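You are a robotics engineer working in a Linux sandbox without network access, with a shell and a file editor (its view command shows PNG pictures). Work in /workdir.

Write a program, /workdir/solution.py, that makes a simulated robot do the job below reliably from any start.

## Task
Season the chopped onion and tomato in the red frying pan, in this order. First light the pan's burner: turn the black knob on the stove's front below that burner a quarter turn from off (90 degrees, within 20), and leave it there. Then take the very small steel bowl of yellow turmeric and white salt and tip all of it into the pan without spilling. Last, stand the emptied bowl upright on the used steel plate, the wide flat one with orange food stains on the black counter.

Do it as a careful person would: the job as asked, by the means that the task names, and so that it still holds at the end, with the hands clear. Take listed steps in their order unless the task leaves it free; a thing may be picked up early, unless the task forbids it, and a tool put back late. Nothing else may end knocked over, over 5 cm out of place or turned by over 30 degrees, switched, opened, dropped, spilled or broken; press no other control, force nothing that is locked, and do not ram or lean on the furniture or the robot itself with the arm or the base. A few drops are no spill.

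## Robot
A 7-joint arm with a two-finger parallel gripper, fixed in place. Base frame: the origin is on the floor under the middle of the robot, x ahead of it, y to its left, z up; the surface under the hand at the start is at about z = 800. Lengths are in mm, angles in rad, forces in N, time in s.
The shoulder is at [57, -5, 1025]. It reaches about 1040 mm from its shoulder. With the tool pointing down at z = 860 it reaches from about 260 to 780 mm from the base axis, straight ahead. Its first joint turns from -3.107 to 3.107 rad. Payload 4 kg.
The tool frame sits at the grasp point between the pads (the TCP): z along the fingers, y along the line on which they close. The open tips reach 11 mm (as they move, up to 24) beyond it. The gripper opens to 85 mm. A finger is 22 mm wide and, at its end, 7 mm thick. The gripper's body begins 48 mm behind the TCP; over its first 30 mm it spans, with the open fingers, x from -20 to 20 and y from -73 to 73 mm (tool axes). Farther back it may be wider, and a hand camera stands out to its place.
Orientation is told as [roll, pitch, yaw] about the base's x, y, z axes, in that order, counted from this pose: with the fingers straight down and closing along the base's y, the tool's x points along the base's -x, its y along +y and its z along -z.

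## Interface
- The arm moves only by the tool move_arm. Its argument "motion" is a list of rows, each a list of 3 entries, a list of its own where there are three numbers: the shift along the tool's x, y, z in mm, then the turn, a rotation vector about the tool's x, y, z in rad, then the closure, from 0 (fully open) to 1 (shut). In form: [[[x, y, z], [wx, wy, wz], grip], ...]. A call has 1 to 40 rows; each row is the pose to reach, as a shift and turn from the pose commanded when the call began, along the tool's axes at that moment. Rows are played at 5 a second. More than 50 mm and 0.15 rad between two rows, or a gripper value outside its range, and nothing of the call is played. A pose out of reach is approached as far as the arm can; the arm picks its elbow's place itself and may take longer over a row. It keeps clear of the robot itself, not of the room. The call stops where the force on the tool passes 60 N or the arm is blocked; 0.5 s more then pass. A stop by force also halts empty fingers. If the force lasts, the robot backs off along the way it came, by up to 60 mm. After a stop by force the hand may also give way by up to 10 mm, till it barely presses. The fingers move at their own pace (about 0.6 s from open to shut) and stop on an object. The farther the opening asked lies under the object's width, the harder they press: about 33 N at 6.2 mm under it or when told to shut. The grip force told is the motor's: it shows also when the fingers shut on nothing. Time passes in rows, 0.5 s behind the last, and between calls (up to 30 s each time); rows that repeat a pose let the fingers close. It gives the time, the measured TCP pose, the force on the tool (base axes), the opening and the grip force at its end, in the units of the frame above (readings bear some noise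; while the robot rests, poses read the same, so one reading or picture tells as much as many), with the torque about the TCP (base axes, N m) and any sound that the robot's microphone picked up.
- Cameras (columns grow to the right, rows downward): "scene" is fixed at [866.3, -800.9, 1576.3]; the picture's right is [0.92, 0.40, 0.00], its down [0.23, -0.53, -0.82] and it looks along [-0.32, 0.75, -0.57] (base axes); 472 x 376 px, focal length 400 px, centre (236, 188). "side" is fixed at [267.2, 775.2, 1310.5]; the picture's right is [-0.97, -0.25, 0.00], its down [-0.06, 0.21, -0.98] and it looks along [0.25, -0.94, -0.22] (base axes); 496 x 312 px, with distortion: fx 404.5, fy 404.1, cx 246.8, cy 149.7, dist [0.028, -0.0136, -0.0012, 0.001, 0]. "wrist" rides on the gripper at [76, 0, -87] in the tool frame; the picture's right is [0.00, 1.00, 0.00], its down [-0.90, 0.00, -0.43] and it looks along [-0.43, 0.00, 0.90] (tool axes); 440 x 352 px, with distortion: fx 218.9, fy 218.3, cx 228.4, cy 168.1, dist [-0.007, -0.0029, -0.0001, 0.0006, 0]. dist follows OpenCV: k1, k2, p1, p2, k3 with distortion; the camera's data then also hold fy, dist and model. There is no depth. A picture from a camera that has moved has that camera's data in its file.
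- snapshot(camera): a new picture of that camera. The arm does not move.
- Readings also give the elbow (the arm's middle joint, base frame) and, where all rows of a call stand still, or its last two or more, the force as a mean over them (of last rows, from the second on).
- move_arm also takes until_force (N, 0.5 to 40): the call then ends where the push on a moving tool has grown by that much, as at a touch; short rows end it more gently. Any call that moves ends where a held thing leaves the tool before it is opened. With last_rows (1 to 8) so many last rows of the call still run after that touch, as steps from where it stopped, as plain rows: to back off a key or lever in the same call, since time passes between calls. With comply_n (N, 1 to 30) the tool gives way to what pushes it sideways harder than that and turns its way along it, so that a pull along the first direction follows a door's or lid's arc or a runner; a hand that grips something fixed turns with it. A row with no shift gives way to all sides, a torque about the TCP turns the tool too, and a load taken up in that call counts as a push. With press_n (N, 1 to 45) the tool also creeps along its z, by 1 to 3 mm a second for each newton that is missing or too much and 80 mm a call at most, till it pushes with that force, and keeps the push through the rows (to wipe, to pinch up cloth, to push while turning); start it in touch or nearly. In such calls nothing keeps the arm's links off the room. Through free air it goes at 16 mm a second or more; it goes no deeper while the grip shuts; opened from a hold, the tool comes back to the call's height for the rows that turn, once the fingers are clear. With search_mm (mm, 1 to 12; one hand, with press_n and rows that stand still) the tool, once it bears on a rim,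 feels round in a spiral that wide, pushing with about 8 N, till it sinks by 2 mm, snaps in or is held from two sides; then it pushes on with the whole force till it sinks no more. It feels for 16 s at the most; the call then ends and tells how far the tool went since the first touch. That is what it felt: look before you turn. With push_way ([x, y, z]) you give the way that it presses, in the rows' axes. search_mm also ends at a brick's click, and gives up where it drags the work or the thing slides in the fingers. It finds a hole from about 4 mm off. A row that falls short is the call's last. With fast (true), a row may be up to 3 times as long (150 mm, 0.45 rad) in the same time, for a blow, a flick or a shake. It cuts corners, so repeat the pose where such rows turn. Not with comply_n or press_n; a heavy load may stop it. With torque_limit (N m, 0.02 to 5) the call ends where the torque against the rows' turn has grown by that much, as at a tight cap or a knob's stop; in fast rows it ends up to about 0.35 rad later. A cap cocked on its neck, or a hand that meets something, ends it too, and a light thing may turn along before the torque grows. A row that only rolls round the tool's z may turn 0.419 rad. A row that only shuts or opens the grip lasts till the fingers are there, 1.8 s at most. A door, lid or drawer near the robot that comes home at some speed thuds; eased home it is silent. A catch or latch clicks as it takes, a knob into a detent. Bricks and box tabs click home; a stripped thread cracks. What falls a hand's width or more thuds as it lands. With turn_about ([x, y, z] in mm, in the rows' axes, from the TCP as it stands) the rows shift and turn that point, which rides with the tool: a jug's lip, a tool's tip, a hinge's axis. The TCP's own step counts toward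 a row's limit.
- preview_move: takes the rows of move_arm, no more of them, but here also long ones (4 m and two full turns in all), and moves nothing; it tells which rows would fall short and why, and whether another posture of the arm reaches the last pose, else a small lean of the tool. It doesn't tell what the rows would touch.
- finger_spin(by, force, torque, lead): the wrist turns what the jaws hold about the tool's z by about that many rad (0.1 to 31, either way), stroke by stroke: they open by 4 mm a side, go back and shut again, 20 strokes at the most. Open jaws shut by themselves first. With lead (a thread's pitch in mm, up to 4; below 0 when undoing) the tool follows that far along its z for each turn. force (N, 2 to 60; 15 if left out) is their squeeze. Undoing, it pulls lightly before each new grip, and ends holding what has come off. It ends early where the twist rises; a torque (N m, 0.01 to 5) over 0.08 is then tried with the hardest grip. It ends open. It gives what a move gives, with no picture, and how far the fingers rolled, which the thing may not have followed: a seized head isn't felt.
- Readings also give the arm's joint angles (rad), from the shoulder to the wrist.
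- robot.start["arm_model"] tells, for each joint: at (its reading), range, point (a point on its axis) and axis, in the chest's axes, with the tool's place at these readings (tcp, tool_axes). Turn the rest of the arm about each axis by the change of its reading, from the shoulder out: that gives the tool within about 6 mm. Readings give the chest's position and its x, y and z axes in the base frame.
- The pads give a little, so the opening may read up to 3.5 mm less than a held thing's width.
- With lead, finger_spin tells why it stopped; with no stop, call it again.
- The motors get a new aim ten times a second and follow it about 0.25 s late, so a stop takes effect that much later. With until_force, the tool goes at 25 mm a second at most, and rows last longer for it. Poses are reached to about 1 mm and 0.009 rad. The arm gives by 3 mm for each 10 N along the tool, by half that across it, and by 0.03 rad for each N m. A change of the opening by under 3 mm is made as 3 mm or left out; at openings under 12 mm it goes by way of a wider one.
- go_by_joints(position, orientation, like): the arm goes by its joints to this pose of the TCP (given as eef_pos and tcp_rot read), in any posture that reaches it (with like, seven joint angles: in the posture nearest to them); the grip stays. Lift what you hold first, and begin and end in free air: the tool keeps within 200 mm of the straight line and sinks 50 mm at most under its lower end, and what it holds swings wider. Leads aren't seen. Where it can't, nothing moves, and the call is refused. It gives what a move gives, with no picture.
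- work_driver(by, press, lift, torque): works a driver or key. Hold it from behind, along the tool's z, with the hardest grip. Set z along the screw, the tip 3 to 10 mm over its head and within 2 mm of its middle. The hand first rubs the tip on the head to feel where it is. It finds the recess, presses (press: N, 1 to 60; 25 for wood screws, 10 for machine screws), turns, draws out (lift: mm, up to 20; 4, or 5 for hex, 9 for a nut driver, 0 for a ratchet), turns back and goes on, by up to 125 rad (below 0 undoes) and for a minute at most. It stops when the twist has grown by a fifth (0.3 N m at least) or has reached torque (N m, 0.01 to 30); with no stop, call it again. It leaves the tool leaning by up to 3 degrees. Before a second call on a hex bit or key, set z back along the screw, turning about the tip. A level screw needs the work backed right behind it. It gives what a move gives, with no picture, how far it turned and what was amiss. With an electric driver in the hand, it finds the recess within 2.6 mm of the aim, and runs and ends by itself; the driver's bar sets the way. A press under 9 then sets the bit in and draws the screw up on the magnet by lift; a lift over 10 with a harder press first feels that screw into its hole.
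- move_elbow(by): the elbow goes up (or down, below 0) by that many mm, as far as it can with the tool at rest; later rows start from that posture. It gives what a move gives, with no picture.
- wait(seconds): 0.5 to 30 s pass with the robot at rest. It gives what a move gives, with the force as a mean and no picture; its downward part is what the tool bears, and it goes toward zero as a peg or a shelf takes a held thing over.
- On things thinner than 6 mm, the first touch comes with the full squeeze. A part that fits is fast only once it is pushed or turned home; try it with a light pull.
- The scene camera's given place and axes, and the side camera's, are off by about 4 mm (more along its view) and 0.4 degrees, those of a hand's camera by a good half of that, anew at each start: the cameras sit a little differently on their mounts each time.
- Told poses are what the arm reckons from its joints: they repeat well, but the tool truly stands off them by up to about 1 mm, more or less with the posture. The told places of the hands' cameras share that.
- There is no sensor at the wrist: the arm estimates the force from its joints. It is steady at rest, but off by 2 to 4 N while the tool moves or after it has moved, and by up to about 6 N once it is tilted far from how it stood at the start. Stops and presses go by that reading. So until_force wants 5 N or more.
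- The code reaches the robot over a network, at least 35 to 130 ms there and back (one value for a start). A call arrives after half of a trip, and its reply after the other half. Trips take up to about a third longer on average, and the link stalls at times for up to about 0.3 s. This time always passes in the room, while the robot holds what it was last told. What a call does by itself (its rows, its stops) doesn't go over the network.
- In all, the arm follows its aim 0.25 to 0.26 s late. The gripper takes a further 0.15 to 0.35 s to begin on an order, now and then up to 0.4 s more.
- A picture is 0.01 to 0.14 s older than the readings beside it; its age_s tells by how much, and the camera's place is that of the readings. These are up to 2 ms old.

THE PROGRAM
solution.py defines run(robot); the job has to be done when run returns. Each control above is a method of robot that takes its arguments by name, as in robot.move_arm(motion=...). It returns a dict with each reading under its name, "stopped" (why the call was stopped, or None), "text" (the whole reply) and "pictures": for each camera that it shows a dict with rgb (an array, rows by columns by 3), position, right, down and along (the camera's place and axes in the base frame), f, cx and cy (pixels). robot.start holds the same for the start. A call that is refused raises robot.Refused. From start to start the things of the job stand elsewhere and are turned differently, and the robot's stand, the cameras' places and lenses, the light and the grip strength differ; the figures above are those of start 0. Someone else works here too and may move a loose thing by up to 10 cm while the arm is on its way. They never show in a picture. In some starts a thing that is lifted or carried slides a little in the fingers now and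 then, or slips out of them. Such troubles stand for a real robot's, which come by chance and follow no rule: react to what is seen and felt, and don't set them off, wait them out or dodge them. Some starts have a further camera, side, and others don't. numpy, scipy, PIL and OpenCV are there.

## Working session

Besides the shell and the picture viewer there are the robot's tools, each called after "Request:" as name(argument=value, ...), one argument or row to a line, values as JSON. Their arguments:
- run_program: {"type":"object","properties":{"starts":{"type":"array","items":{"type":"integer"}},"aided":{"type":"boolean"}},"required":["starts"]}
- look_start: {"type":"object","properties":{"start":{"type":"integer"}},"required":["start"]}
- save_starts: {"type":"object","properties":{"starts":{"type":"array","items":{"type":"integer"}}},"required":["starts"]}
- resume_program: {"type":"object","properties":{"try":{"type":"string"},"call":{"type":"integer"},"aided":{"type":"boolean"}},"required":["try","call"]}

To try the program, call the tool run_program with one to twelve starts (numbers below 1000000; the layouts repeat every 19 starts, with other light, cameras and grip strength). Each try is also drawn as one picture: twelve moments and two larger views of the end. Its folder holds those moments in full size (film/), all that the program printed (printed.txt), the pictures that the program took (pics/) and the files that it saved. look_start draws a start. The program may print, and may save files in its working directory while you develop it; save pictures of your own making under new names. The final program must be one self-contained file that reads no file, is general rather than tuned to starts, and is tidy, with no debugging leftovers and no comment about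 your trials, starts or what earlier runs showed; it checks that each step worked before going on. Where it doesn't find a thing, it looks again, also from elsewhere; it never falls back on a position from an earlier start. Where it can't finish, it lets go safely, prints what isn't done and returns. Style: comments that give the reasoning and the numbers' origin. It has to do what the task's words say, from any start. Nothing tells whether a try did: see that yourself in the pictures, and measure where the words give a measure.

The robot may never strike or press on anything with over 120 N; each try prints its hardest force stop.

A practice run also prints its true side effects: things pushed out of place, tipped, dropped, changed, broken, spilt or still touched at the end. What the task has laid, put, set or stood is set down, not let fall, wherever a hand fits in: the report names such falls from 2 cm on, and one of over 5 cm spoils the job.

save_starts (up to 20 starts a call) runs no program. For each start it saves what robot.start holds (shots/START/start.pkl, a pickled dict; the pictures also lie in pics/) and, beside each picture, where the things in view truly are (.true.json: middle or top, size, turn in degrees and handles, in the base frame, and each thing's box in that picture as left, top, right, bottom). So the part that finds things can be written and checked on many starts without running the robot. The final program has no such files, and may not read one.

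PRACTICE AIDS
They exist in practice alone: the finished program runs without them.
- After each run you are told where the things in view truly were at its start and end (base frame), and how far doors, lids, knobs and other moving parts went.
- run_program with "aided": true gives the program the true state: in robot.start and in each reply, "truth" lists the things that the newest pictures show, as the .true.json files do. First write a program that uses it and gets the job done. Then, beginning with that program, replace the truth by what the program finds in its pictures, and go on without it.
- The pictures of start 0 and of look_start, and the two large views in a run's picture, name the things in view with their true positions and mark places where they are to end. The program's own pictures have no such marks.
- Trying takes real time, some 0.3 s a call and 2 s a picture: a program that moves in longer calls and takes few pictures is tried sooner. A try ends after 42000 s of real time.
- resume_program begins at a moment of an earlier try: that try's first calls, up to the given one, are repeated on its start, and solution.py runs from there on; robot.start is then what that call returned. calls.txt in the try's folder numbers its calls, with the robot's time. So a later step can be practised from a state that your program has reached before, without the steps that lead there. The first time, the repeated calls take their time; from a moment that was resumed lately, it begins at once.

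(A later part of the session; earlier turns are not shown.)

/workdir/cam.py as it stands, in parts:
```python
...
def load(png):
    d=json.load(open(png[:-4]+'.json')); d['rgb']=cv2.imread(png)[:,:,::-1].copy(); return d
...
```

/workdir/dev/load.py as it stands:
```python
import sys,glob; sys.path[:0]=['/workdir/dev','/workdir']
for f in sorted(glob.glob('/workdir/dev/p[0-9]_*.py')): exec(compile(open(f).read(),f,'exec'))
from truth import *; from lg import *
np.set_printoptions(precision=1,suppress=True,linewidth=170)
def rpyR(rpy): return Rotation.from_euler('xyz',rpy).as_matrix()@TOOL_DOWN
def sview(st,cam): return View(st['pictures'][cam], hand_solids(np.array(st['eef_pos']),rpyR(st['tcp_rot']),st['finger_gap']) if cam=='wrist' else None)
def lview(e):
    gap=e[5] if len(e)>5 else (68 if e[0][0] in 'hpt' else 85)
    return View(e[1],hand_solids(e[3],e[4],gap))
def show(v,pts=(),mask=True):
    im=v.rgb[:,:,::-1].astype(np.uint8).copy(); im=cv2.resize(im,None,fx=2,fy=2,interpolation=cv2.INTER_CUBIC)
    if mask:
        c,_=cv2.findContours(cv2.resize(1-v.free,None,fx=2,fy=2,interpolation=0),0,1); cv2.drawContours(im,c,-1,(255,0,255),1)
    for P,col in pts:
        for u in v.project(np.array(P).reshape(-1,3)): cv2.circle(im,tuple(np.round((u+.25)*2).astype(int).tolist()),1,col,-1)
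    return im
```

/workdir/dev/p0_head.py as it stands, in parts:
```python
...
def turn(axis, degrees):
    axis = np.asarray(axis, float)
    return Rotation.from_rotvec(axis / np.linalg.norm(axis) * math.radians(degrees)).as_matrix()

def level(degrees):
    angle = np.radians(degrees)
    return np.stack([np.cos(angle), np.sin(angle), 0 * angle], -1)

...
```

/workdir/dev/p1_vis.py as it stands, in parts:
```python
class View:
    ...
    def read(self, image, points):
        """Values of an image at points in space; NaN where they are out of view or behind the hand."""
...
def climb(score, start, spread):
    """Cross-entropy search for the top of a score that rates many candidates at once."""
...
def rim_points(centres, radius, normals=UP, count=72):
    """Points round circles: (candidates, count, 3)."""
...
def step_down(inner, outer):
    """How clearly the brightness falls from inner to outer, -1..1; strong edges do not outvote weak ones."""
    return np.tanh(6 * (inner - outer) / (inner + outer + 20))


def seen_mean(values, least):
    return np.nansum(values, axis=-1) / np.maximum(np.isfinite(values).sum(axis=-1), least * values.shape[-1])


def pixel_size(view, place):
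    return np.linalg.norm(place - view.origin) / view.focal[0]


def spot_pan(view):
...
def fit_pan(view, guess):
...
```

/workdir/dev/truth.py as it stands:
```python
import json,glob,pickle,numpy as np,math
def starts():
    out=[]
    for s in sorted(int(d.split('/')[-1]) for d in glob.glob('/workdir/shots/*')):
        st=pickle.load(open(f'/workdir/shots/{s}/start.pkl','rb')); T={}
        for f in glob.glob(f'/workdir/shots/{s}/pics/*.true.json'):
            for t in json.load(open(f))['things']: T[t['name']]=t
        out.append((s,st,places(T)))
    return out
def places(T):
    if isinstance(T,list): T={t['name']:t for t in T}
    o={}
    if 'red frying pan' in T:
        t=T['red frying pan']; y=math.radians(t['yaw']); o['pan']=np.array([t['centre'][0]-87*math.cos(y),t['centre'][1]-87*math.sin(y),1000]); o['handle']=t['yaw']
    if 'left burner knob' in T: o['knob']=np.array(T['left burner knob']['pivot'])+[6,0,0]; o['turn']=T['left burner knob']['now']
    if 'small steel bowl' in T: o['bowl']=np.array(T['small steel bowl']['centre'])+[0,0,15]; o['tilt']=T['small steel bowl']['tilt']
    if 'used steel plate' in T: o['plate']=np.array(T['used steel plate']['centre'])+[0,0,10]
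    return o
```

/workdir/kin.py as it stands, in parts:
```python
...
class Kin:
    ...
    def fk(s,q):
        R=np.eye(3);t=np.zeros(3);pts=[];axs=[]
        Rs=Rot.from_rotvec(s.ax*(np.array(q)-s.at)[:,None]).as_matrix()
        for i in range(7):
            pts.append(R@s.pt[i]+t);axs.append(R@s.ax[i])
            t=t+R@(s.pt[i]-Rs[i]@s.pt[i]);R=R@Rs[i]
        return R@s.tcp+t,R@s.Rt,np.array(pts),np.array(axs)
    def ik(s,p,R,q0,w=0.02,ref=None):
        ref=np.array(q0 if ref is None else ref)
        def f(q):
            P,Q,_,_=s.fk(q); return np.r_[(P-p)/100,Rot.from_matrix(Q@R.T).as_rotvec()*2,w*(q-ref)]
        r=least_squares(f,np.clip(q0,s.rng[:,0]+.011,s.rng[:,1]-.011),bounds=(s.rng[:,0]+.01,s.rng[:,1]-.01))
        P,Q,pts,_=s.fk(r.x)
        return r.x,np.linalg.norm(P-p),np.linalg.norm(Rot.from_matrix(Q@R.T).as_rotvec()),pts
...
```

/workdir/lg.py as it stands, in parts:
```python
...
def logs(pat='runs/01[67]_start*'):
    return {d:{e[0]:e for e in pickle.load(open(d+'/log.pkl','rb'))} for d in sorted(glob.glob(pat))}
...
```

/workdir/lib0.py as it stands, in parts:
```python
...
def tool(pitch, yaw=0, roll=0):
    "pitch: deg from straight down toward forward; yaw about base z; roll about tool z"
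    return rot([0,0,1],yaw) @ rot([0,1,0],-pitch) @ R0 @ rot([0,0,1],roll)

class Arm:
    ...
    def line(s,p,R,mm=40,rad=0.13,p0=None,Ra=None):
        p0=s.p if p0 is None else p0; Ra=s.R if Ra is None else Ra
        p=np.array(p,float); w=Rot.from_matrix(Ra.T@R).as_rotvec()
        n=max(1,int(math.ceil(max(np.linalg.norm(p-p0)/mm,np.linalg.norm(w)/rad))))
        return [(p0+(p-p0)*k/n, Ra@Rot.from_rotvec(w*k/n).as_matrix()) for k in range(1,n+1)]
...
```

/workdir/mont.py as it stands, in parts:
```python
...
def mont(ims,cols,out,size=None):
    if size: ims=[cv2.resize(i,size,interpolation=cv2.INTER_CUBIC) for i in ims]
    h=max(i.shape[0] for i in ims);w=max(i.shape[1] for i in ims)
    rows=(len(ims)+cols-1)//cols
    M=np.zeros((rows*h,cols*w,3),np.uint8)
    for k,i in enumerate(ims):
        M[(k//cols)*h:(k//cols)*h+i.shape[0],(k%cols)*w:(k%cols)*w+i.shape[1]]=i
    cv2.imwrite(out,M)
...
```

View /workdir/v/a.png

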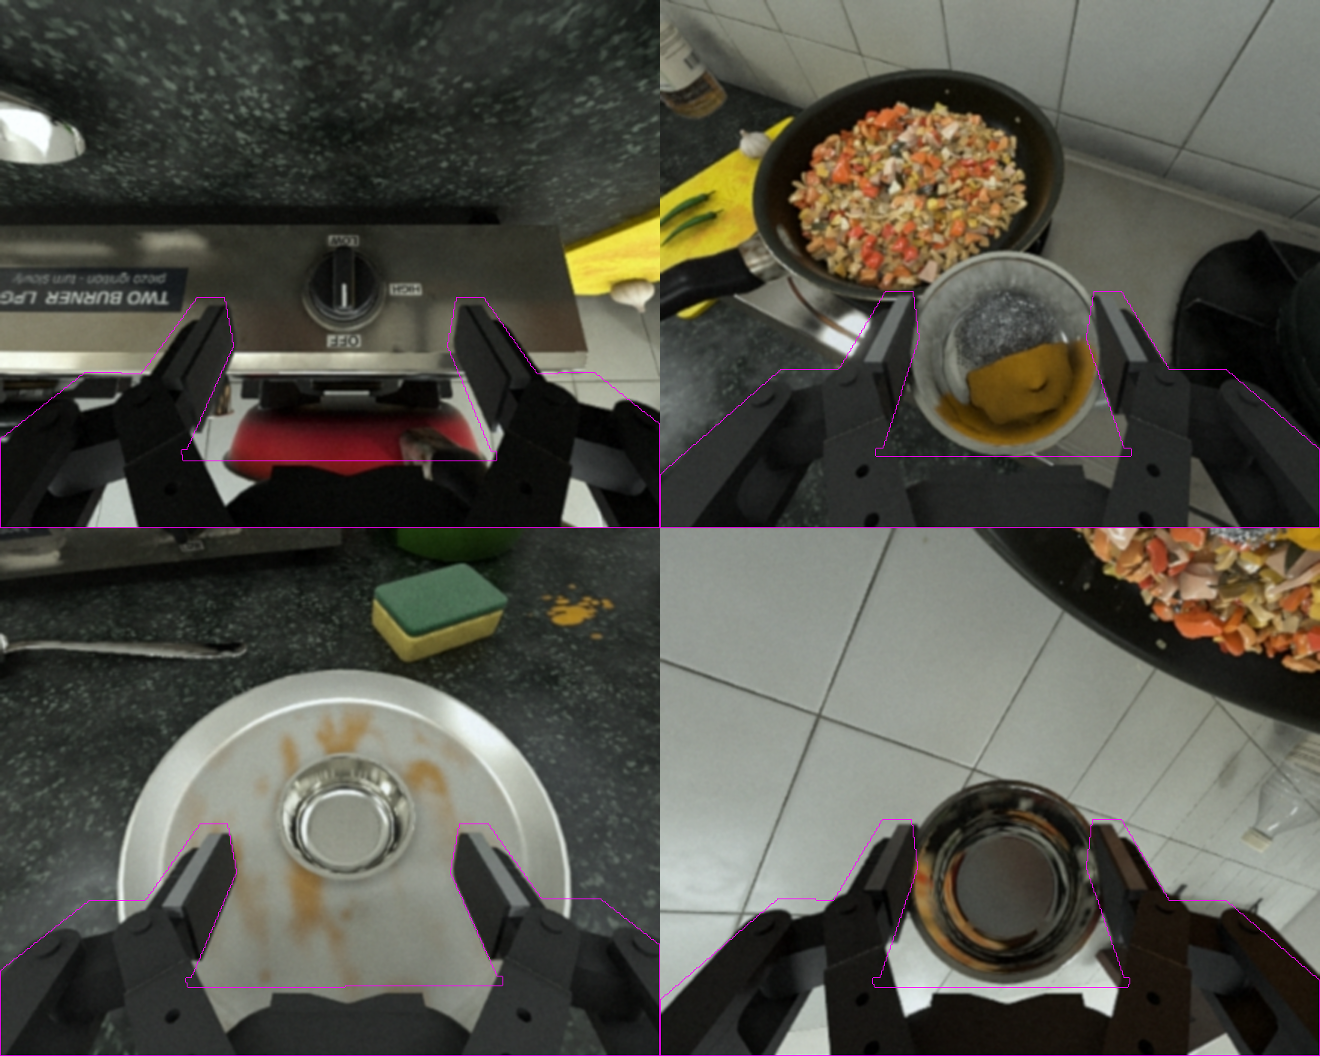

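```bash
cd /workdir; cat > dev/t2.py <<'E'
from load import *
L=logs(); ims=[]
for n,l in enumerate(L.values()):
    P=places(l['s1'][2]); vs=[lview(l[t]) for t in ('s1','s2','b1','b2','h1','h2','t0')]
    def score(X):
        tot=0
        for view in vs:
            width = 1.2 * pixel_size(view, P['pan'])
            ring=level(np.arange(90)*4.)
            inner, outer = (view.read(view.rgb, X[:,None,:3]+ring*(X[:,3,None,None] + side * width)) for side in (-1, 1))
            tot=tot+seen_mean(step_down(outer.mean(-1),inner.mean(-1)),.7)
        return tot/len(vs)
    x,q=climb(score,np.r_[P['pan'],117],(4,4,4,3)); print(x[:3]-P['knob']*[1,1,0],x[3].round(1),round(q,2),P['pan']-P['knob']*[1,1,0],end=' | ')
    if n==1: ims=[show(v,[(rim_points(x[None,:3],x[3]),(0,255,0))]) for v in vs[:2]+vs[-2:]]
    P=places(l['e2'][2]); vs=[lview(l[t]) for t in ('t1','t2','t3','e1','e2')]
    def score(X):
        tot=0
        for view in vs:
            width = 1.2 * pixel_size(view, P['plate'])
            ring=level(np.arange(90)*4.)
            inner, outer = (view.read(view.grey, X[:,None,:3]+ring*(X[:,3,None,None] + side * width)) for side in (-1, 1))
            tot=tot+seen_mean((inner-outer)/100,.7)
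        return tot/len(vs)
    x,q=climb(score,np.r_[P['plate'],119],(4,4,4,3)); print(x[:3]-P['plate']*[1,1,0],x[3].round(1),round(q,2))
S=starts()
for s in (18,9):
    v=sview(S[s][1],'scene'); p=fit_pan(v,spot_pan(v)[0])[0]; print(p-S[s][2]['pan']); ims.append(show(v,[(rim_points(S[s][2]['pan'][None],117),(0,255,0)),(rim_points(p[None],117),(255,0,0))]))
mont(ims,3,'v/a.png',(660,528))
E
python3 dev/t2.py
```

```text
[155.5   8.4 994.1] 119.6 0.66 [ 154.8    9.2 1000. ] | [ -0.3  -3.1 823.6] 121.8 0.59
[155.3   9.8 986.7] 118.7 0.74 [ 154.8    9.2 1000. ] | [ -0.2   0.2 815.7] 120.8 0.69
[154.8  10.1 988.8] 119.7 0.71 [ 154.8    9.2 1000. ] | [ -0.3  -1.6 817.5] 121.9 0.68
[155.1  12.7 990.5] 119.8 0.71 [ 154.8    9.2 1000. ] | [ -1.7   2.1 819.5] 121.5 0.66
[156.1   9.8 994.1] 119.6 0.68 [ 154.8    9.2 1000. ] | [ -0.2   1.1 820.2] 122.2 0.75
[155.8  10.9 991.6] 119.4 0.73 [ 154.8    9.2 1000. ] | [ -0.3  -0.5 820.3] 121.5 0.8
[157.1  12.8 991.9] 120.2 0.63 [ 154.8    9.2 1000. ] | [  0.5   3.2 820.4] 121.2 0.69
[154.1   6.9 990.1] 118.7 0.69 [ 154.8    9.2 1000. ] | [ -0.5  -2.7 818.6] 121.8 0.71
[155.    7.9 988.1] 118.7 0.73 [ 154.8    9.2 1000. ] | [ -1.    0.7 818.7] 120.3 0.8
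[158.2  10.1 992.2] 118.8 0.71 [ 154.8    9.2 1000. ] | [  2.    2.8 820.8] 120.5 0.84
[155.6   7.2 988.7] 118.1 0.69 [ 154.8    9.2 1000. ] | [  1.8  -0.1 816.6] 120.9 0.58
[155.2   9.1 990.3] 119.2 0.65 [ 154.8    9.2 1000. ] | [ -1.6  -2.  820.2] 121.5 0.61
[-74.2 -66.9  41.8]
[-65.7 -38.   24.1]
```

View /workdir/v/a.png

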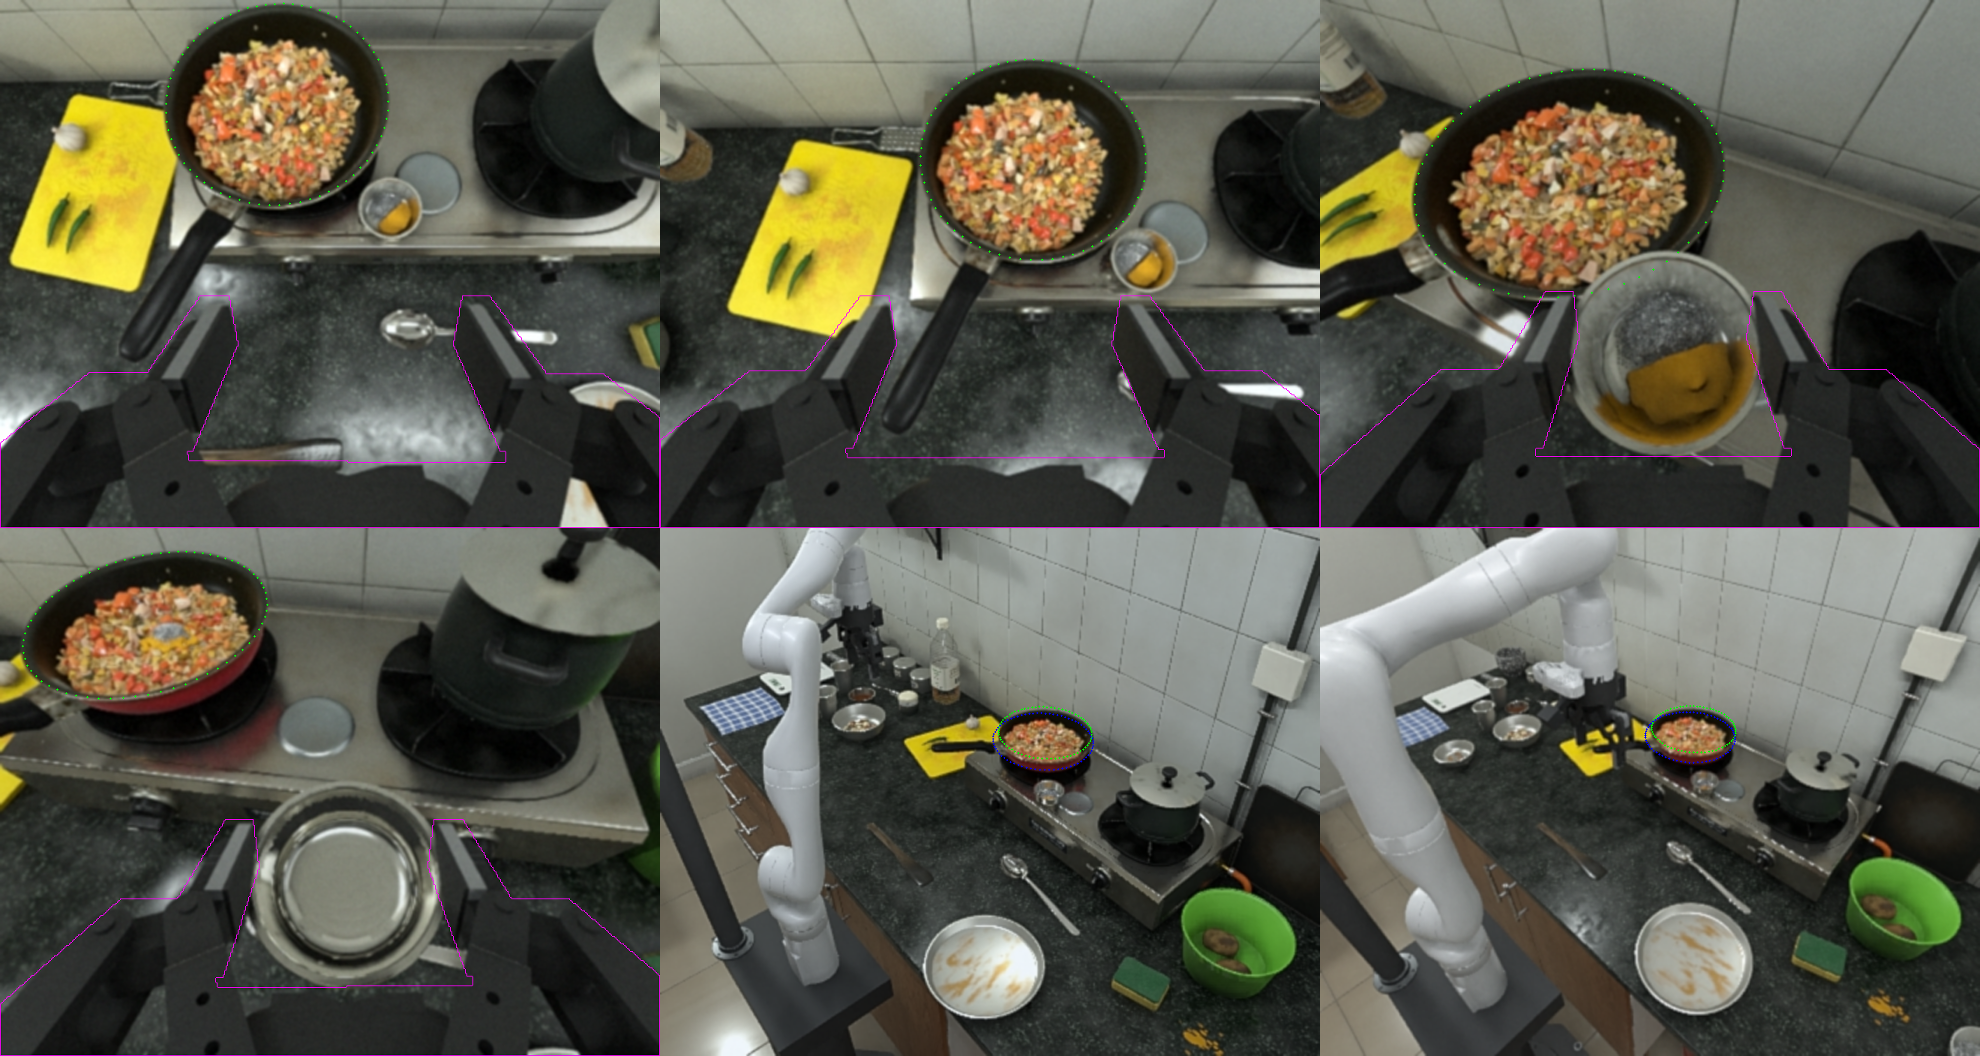

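```bash
cd /workdir; cat > dev/t3.py <<'E'
from load import *
L=logs(); ims=[]
for n,l in enumerate(list(L.values())[:8:2]):
    K=places(l['k2'][2])['knob']
    for t,out in (('k1',0),('k2',0),('k3',0),('k3',33),('k4',33)):
        v=lview(l[t]); g=np.arange(-60,60,.3); Y,Z=np.meshgrid(-g,-g); P=np.stack([0*Y-out,Y,Z],-1)+K
        im=np.nan_to_num(v.read(v.rgb,P))[:,:,::-1]; im=np.clip(im*1.4,0,255).astype(np.uint8).copy()
        for k in range(0,400,33): cv2.line(im,(200+int((k//33-6)*33.33),196),(200+int((k//33-6)*33.33),204),(0,255,0),1); cv2.line(im,(196,200+int((k//33-6)*33.33)),(204,200+int((k//33-6)*33.33)),(0,255,0),1)
        ims.append(im)
mont(ims,5,'v/a.png')
E
python3 dev/t3.py
```

```text
(no output)
```

View /workdir/v/a.png

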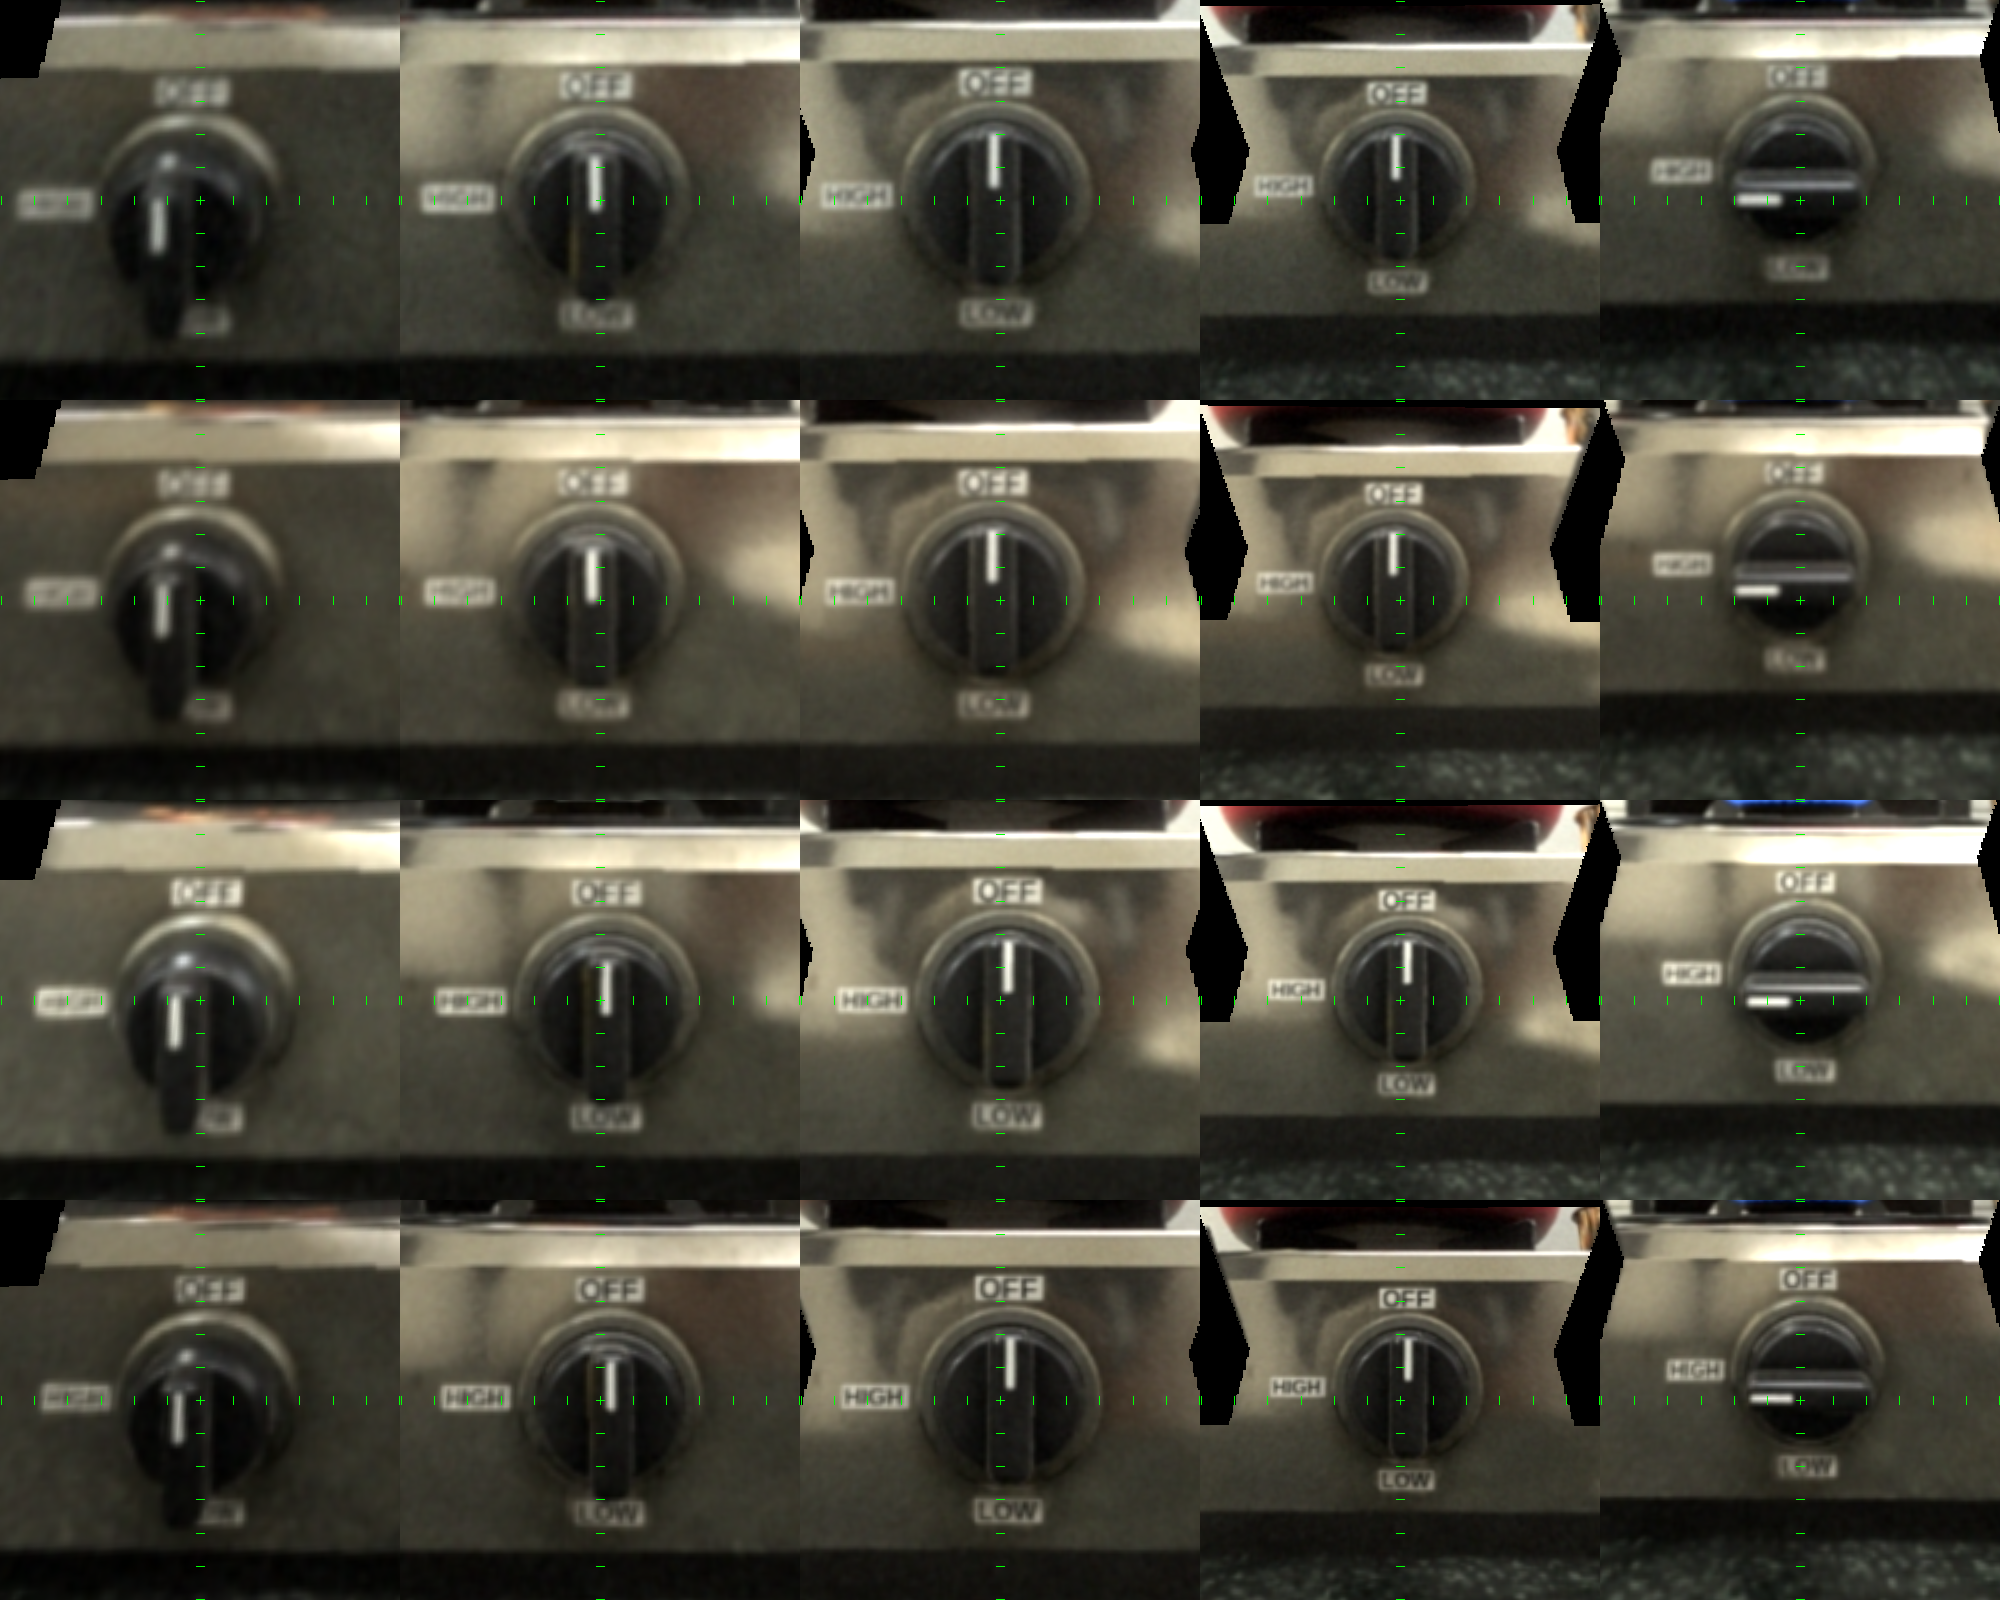

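```bash
cd /workdir; cat > dev/p2_knob.py <<'E'
def patch_edges(middle, half_side, half_up, inset, outset):
    """Points just inside and just outside a rectangle on the stove's front, as (in, left, up)."""
    along = np.linspace(-0.8, 0.8, 5)
    border = [(a * half_side, s * half_up, 0, s) for a in along for s in (-1, 1)]
    border += [(s * half_side, a * half_up, s, 0) for a in along for s in (-1, 1)]
    border = np.array(border)
    return [np.pad(border[:, :2] + gap * border[:, 2:], ((0, 0), (1, 0))) + middle for gap in (-inset, outset)]


LABELS = [patch_edges(middle, 10.5, 4, 1.2, 1.6) for middle in ((0, 0, 33), (0, 41.5, 0), (0, 0, -35))]
POINTER = patch_edges((-33, 0, 10.5), 1.5, 6, 1.2, 1.6)
SKIRT = np.array([(-17, side * 13, up) for side in (-1, 1) for up in (-8, 0, 8)])


def knob_score(views, knobs, heading, angle=0.0):
    frame = turn(UP, heading)
    pointer = [part @ turn((-1, 0, 0), angle).T for part in POINTER]
    total = 0
    for view in views:
        def grey(model):
            return view.read(view.grey, knobs[:, None] + model @ frame.T)
        marks = [seen_mean(step_down(grey(inner), grey(outer)), 1) for inner, outer in LABELS + [pointer]]
        total = total + (marks[0] + marks[1] + 0.5 * marks[2] + 1.5 * marks[3]) / 4
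    return total / len(views)
E
cat > dev/t4.py <<'E'
from load import *
L=logs(); ims=[]
def finger_edges(gap):
    h=gap/2; 
    segs=[((11,h+1,11),(11,h+6,11),(0,0,1)),((9,h,11),(-9,h,11),(0,-1,0)),((-11,h,8),(-11,h,-20),(0,-1,0))]
    P=[];N=[]
    for a,b,n in segs:
        for s in (1,-1):
            for t in np.linspace(0,1,6): P.append((np.array(a)*(1-t)+np.array(b)*t)*(1,s,1)); N.append(np.array(n)*(1,s,1))
    return np.array(P),np.array(N,float)
for n,l in enumerate(L.values()):
    K=places(l['k2'][2])['knob']; vs=[lview(l[t]) for t in ('k1','k2','k3')]
    o=''
    for sub in ([0],[1],[0,1],[0,1,2]):
        x,q=climb(lambda X:knob_score([vs[i] for i in sub],X,0),K,(2,2,2)); o+=f'{x-K} {q:.2f} '
    P,N=finger_edges(85)
    def sc(X,tags):
        tot=0
        for t in tags:
            e=l[t]; v=lview(e); v.free[:]=1
            g=lambda M:v.read(v.grey,(M+X[:,None])@e[4].T+e[3])
            tot=tot+seen_mean(step_down(g(P+.7*N),g(P-.7*N)),1)
        return tot/len(tags)
    c,q=climb(lambda X:sc(X,('k2','k3')),[0,0,0],(2,2,2)); c2,q2=climb(lambda X:sc(X,('k1','k4','e1','e2')),[0,0,0],(2,2,2))
    R=l['k3'][4]
    print(o,'| fing',c,round(q,2),c2,round(q2,2),'res',x-K-R@c,x-K-R@c2)
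    if n<4: v=vs[2]; ims.append(show(v,[((P+c)@R.T+l['k3'][3],(0,255,0))],False)[300:620,180:740])
mont(ims,2,'v/a.png',(980,560))
E
python3 dev/t4.py
```

```text
[-1.9  1.6  0. ] 0.83 [-1.1  1.3  1.3] 0.85 [-3.8  1.1  1.4] 0.82 [-4.7  1.   1.8] 0.82  | fing [ 2.3  0.9 -7.8] 0.78 [ 1.6  1.7 -7.7] 0.62 res [ 2.6  0.2 -1.7] [ 2.1 -0.7 -2.1]
[ 8.1  2.4 -2.6] 0.86 [ 9.5  1.  -1.4] 0.89 [ 4.9  1.  -1. ] 0.83 [ 4.2  0.8 -0.4] 0.81  | fing [-3.4  1.7  0.8] 0.75 [-4.3  0.4  1.7] 0.65 res [ 1.3 -0.9 -2.4] [ 0.1  0.4 -2.5]
[4.4 2.7 0.5] 0.81 [4.8 2.2 2.2] 0.83 [1.9 2.  2.1] 0.79 [0.9 1.9 2.7] 0.80  | fing [-2.8  2.2 -3.6] 0.8 [-4.4  1.3 -1.4] 0.53 res [ 1.7 -0.3 -1.8] [-1.   0.6 -1.5]
[ 4.1  0.1 -0.2] 0.85 [ 3.8 -1.   1.1] 0.88 [ 1.2 -1.   1.3] 0.85 [ 1.  -1.1  1.5] 0.85  | fing [-1.5 -0.9 -3.9] 0.82 [-1.7 -2.  -3.7] 0.64 res [ 3.  -0.2 -2.2] [ 2.7  0.9 -2.3]
[ 1.9 -1.4 -1.2] 0.84 [ 2.7 -1.8 -0.5] 0.87 [ 0.7 -1.8 -0.4] 0.85 [-0.1 -2.1  0. ] 0.84  | fing [ 0.2 -1.6 -4. ] 0.82 [-0.1 -1.5 -3.4] 0.58 res [ 3.  -0.4 -2.5] [ 2.4 -0.6 -2.4]
[ 3.9  0.3 -1.6] 0.87 [ 4.5 -1.1 -0.4] 0.87 [ 0.2 -1.1  0.2] 0.84 [ 0.3 -1.3  0.3] 0.84  | fing [ 0.2 -1.2 -3.2] 0.78 [-0.2 -0.5 -3.2] 0.63 res [ 2.8 -0.1 -1.7] [ 2.6 -0.8 -2. ]
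[ 4.7 -1.5 -1.2] 0.86 [ 4.1 -2.7  0.3] 0.86 [ 1.5 -2.7  0.4] 0.84 [ 1.1 -2.7  0.9] 0.83  | fing [-1.4 -2.2 -2.9] 0.8 [ 0.3 -2.4 -2.6] 0.57 res [ 2.3 -0.5 -2.1] [ 3.2 -0.3 -0.6]
[ 2.8  2.  -0. ] 0.84 [3.3 0.9 1. ] 0.87 [-0.2  0.9  1.3] 0.84 [-0.5  0.8  1.6] 0.85  | fing [-0.8  0.8 -4.2] 0.77 [-1.3  1.2 -3.8] 0.64 res [ 2.1 -0.  -1.8] [ 1.5 -0.4 -1.9]
[ 4.7 -1.1 -4.6] 0.87 [ 4.2 -3.  -3.8] 0.89 [ 0.9 -2.9 -3.1] 0.84 [ 0.6 -3.2 -2.8] 0.81  | fing [-1.3 -1.   0.1] 0.76 [-1.7 -0.2 -0.3] 0.59 res [-0.4 -2.2 -3.7] [-0.3 -3.  -4.3]
[ 5.9  1.4 -5.4] 0.87 [ 2.8 -0.1 -3.3] 0.84 [ 1.8 -0.1 -3.4] 0.84 [ 1.5 -0.2 -3. ] 0.84  | fing [1.  0.5 0.4] 0.82 [1.  0.1 1.3] 0.55 res [ 1.8 -0.6 -1.9] [ 1.2 -0.3 -1.4]
[ 6.2  0.1 -4.3] 0.83 [ 7.3 -1.2 -2.8] 0.86 [ 2.5 -1.2 -2.3] 0.81 [ 2.5 -1.4 -2.2] 0.80  | fing [-3.  -0.1  0.8] 0.68 [-2.   0.7 -0.1] 0.54 res [-0.  -1.3 -3.8] [ 1.2 -2.1 -3.7]
[ 3.6 -0.2  0.2] 0.79 [ 4.  -1.   1.1] 0.82 [ 1.2 -1.   1.4] 0.79 [ 0.5 -1.2  1.8] 0.80  | fing [-0.5 -0.6 -4.1] 0.74 [-0.7  0.3 -4.6] 0.61 res [ 3.2 -0.6 -1.3] [ 3.4 -1.5 -1.9]
```

View /workdir/v/a.png

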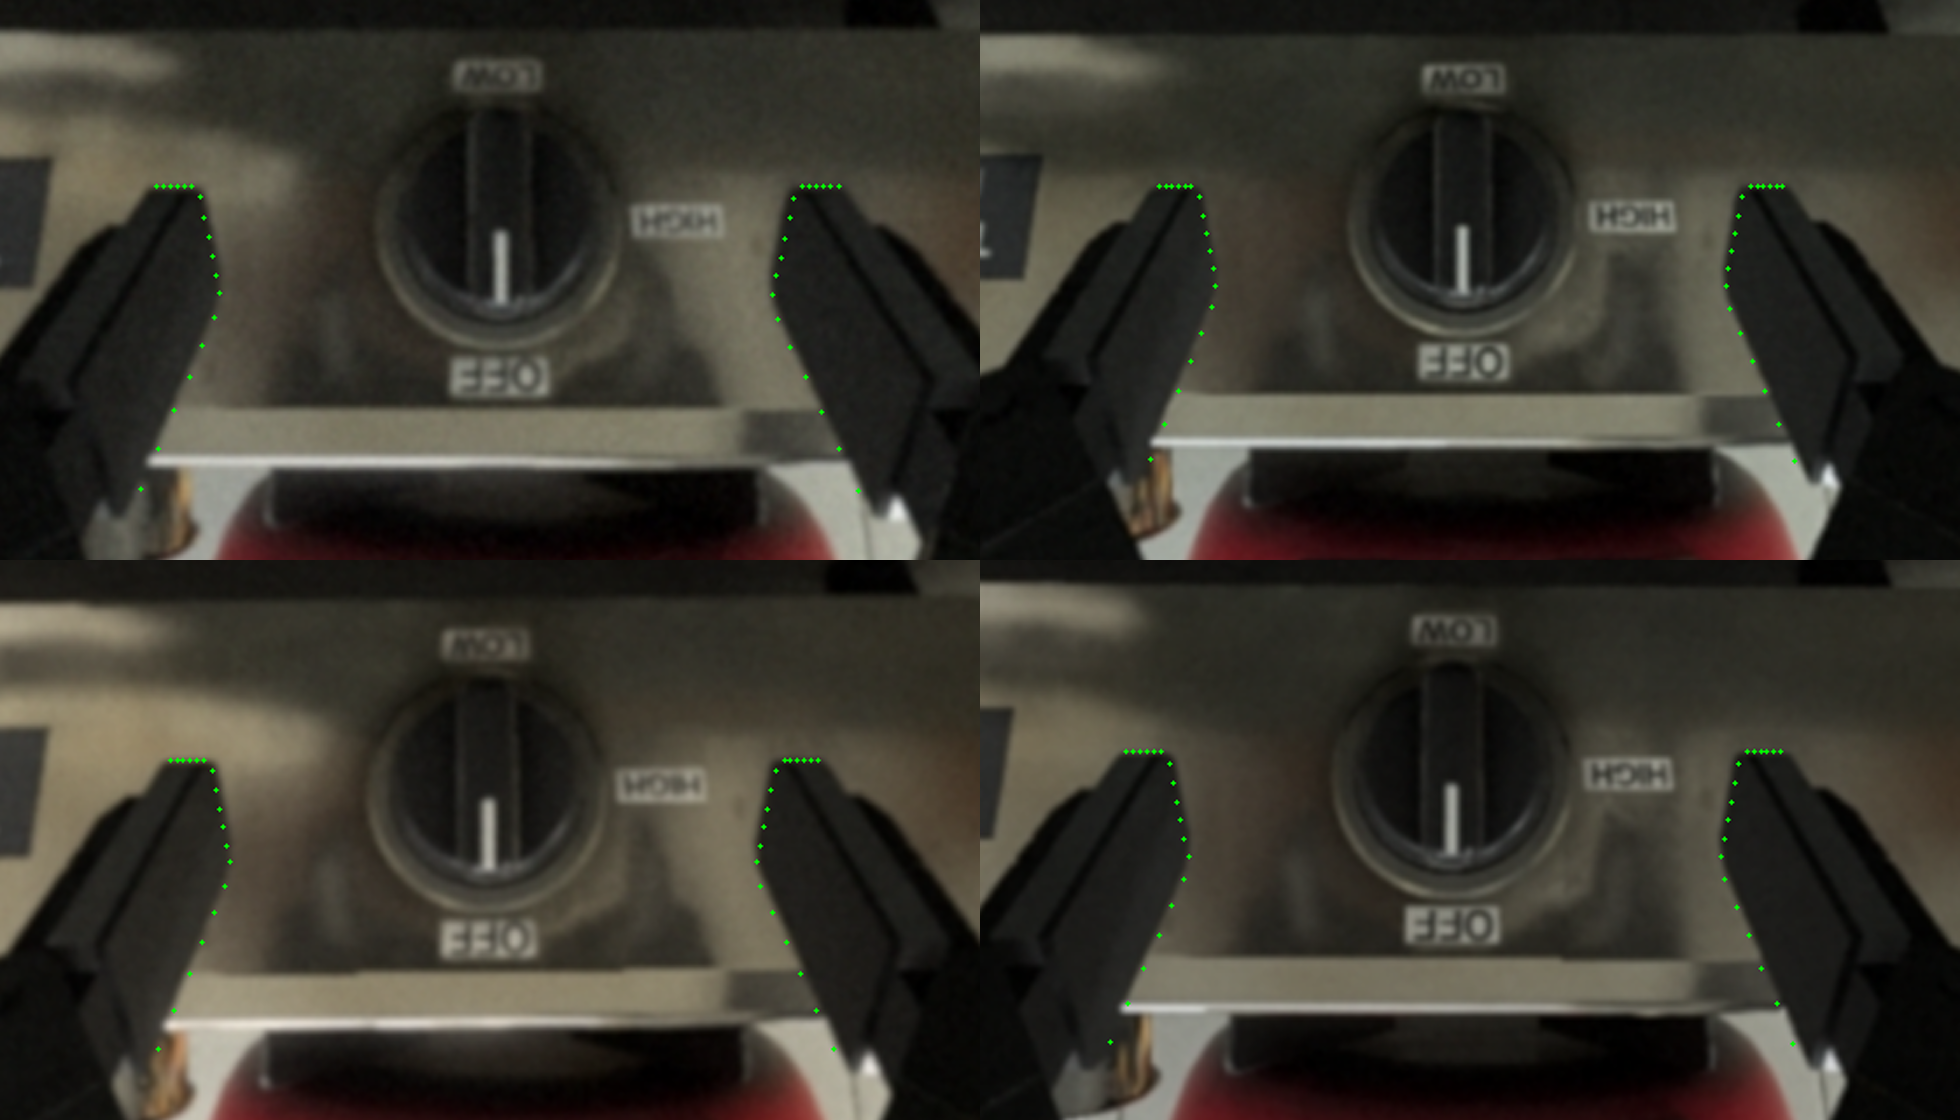

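```bash
cd /workdir; cat > dev/t5.py <<'E'
from load import *
L=logs(); out=[]
for n,l in enumerate(L.values()):
    K=places(l['k2'][2])['knob']; vs=[lview(l[t]) for t in ('k1','k2','k3')]
    r=[]
    for mid,hs,hu in (((0,0,33),10.5,4),((0,41.5,0),10.5,4),((0,0,-35),10.5,4),((-33,0,10.5),1.5,6)):
        inner,outer=patch_edges(mid,hs,hu,1.2,1.6)
        x0,_=climb(lambda X:knob_score(vs,X,0),K,(2,2,2))
        x,q=climb(lambda X:sum(seen_mean(step_down(v.read(v.grey,X[:,None]+inner),v.read(v.grey,X[:,None]+outer)),1) for v in vs),x0,(.7,.7,.7))
        r.append(x-x0+mid)
    out.append(r)
out=np.array(out); np.set_printoptions(precision=2); print(np.median(out,0)); print(out.std(0))
E
python3 dev/t5.py
cat > dev/t6.py <<'E'
import sys; sys.path[:0]=['/workdir']
from kin import *
np.set_printoptions(precision=2,suppress=True,linewidth=170)
Kn=Kin(pickle.load(open('shots/0/start.pkl','rb')))
HAND=np.array([(0,45,0,14),(0,-45,0,14),(0,50,-25,16),(0,-50,-25,16),(0,55,-60,22),(0,-55,-60,22),(0,50,-90,22),(0,-50,-90,22),(0,0,-110,42),(0,0,-150,46),(0,0,-200,46),(0,0,-250,46),(0,0,-309,55),(88,0,-103,24),(65,25,-180,24),(65,-25,-180,24),(-45,0,-120,30)],float)
def clear(K,p,R):
    S=HAND[:,:3]@R.T+p; c=K*[1,1,0]+[155,9,1000]; d=np.array([math.cos(2.705),math.sin(2.705),0])
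    t=np.clip((S-c)@d,0,280); h=(np.linalg.norm(S-c-t[:,None]*d,axis=1)-HAND[:,3]-14).min()
    return round(h),round((S[:,2]-HAND[:,3]).min()-800)
for K in ([623,-50,868],[623,0,868],[623,50,868],[673,-50,868],[673,50,868]):
    K=np.array(K,float)
    q1,e,er,_=Kn.ik(K+[-170,-50,270],tool(35,5,0),[-.3,.1,-.3,1.7,0,1,-2.9]); print(K,'V1',q1,round(e,1))
    for off,R in (([-110,-40,90],tool(45,5,0)),([-90,0,40],tool(48,0,0))):
        q2,e,er,pts=Kn.ik(K+off,R,[-0.67,0.51,-0.87,2.41,-0.70,-0.58,-2.34]); print('   ',off,q2,round(e,1),pts[3].round(),clear(K,K+off,R))
        path=[Kn.fk(q1+(q2-q1)*t)[:2] for t in np.linspace(0,1,7)]
        print('       ',[((p-K).round().astype(int).tolist(),clear(K,p,R)[0]) for p,R in path[1:-1]])
E
python3 dev/t6.py
```

```text
[[ -1.42   0.08  32.76]
 [ -1.1   40.38  -0.04]
 [  1.03  -0.06 -35.02]
 [-35.34   0.09  11.78]]
[[0.55 0.2  0.15]
 [0.68 0.28 0.25]
 [1.04 0.1  0.5 ]
 [0.95 0.09 0.37]]
[623. -50. 868.] V1 [-0.41 -0.16  0.07  1.89 -0.38  0.92 -2.42] 0.0
    [-110, -40, 90] [-1.32  0.42 -1.13  2.32 -0.47 -0.12 -2.19] 0.0 [  92. -165. 1411.] (94, 144)
        [([-143, -52, 219], 138), ([-126, -53, 171], 113), ([-117, -51, 130], 103), ([-112, -47, 101], 99), ([-110, -42, 87], 95)]
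    [-90, 0, 40] [-0.9   0.58 -0.93  2.44 -0.48 -0.6  -2.36] 0.0 [ 195. -182. 1379.] (60, 88)
        [([-128, -49, 210], 125), ([-101, -43, 153], 90), ([-87, -33, 103], 73), ([-82, -21, 66], 62), ([-84, -9, 45], 61)]
[623.   0. 868.] V1 [-0.33 -0.2  -0.03  1.92 -0.3   0.87 -2.62] 0.0
    [-110, -40, 90] [-1.13  0.35 -1.08  2.37 -0.53 -0.2  -2.28] 0.0 [ 111. -130. 1422.] (94, 144)
        [([-140, -44, 225], 135), ([-121, -40, 181], 104), ([-110, -38, 143], 89), ([-105, -36, 114], 86), ([-106, -36, 96], 89)]
    [-90, 0, 40] [-0.68  0.56 -0.9   2.46 -0.62 -0.7  -2.4 ] 0.0 [ 226. -143. 1384.] (60, 88)
        [([-122, -33, 218], 117), ([-90, -18, 167], 68), ([-74, -6, 121], 45), ([-70, 2, 83], 39), ([-77, 4, 56], 45)]
[623.  50. 868.] V1 [-0.3  -0.23 -0.16  1.93 -0.21  0.84 -2.83] 0.0
    [-110, -40, 90] [-0.86  0.28 -0.96  2.39 -0.66 -0.27 -2.34] 0.0 [ 127.  -90. 1430.] (94, 144)
        [([-140, -33, 231], 131), ([-118, -22, 194], 95), ([-105, -17, 161], 73), ([-100, -18, 132], 67), ([-102, -26, 108], 77)]
    [-90, 0, 40] [-0.46  0.56 -0.88  2.44 -0.78 -0.79 -2.42] 0.0 [ 252. -104. 1385.] (60, 88)
        [([-119, -15, 225], 110), ([-86, 12, 181], 53), ([-68, 27, 140], 14), ([-63, 30, 101], 13), ([-72, 20, 67], 28)]
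[673. -50. 868.] V1 [-0.48 -0.05 -0.06  1.79 -0.37  0.88 -2.48] 0.0
    [-110, -40, 90] [-1.07  0.44 -0.91  2.2  -0.52 -0.09 -2.18] 0.0 [ 137. -157. 1408.] (94, 144)
        [([-144, -49, 227], 141), ([-126, -47, 187], 114), ([-115, -45, 151], 98), ([-109, -42, 122], 92), ([-108, -40, 102], 92)]
    [-90, 0, 40] [-0.8   0.61 -0.85  2.3  -0.55 -0.53 -2.29] 0.0 [ 221. -176. 1371.] (60, 88)
        [([-129, -43, 217], 125), ([-101, -33, 166], 85), ([-85, -23, 121], 64), ([-79, -13, 84], 54), ([-82, -4, 57], 53)]
[673.  50. 868.] V1 [-0.33 -0.1  -0.23  1.83 -0.17  0.81 -2.88] 0.0
    [-110, -40, 90] [-0.65  0.35 -0.76  2.26 -0.77 -0.23 -2.21] 0.0 [ 166.  -90. 1422.] (94, 144)
        [([-142, -27, 237], 133), ([-120, -12, 206], 97), ([-106, -6, 177], 72), ([-99, -9, 148], 61), ([-100, -21, 119], 70)]
    [-90, 0, 40] [-0.44  0.6  -0.83  2.3  -0.81 -0.71 -2.31] 0.0 [ 269. -107. 1374.] (60, 88)
        [([-123, -11, 230], 112), ([-91, 18, 191], 59), ([-71, 33, 153], 17), ([-64, 34, 114], 7), ([-71, 22, 76], 25)]
```

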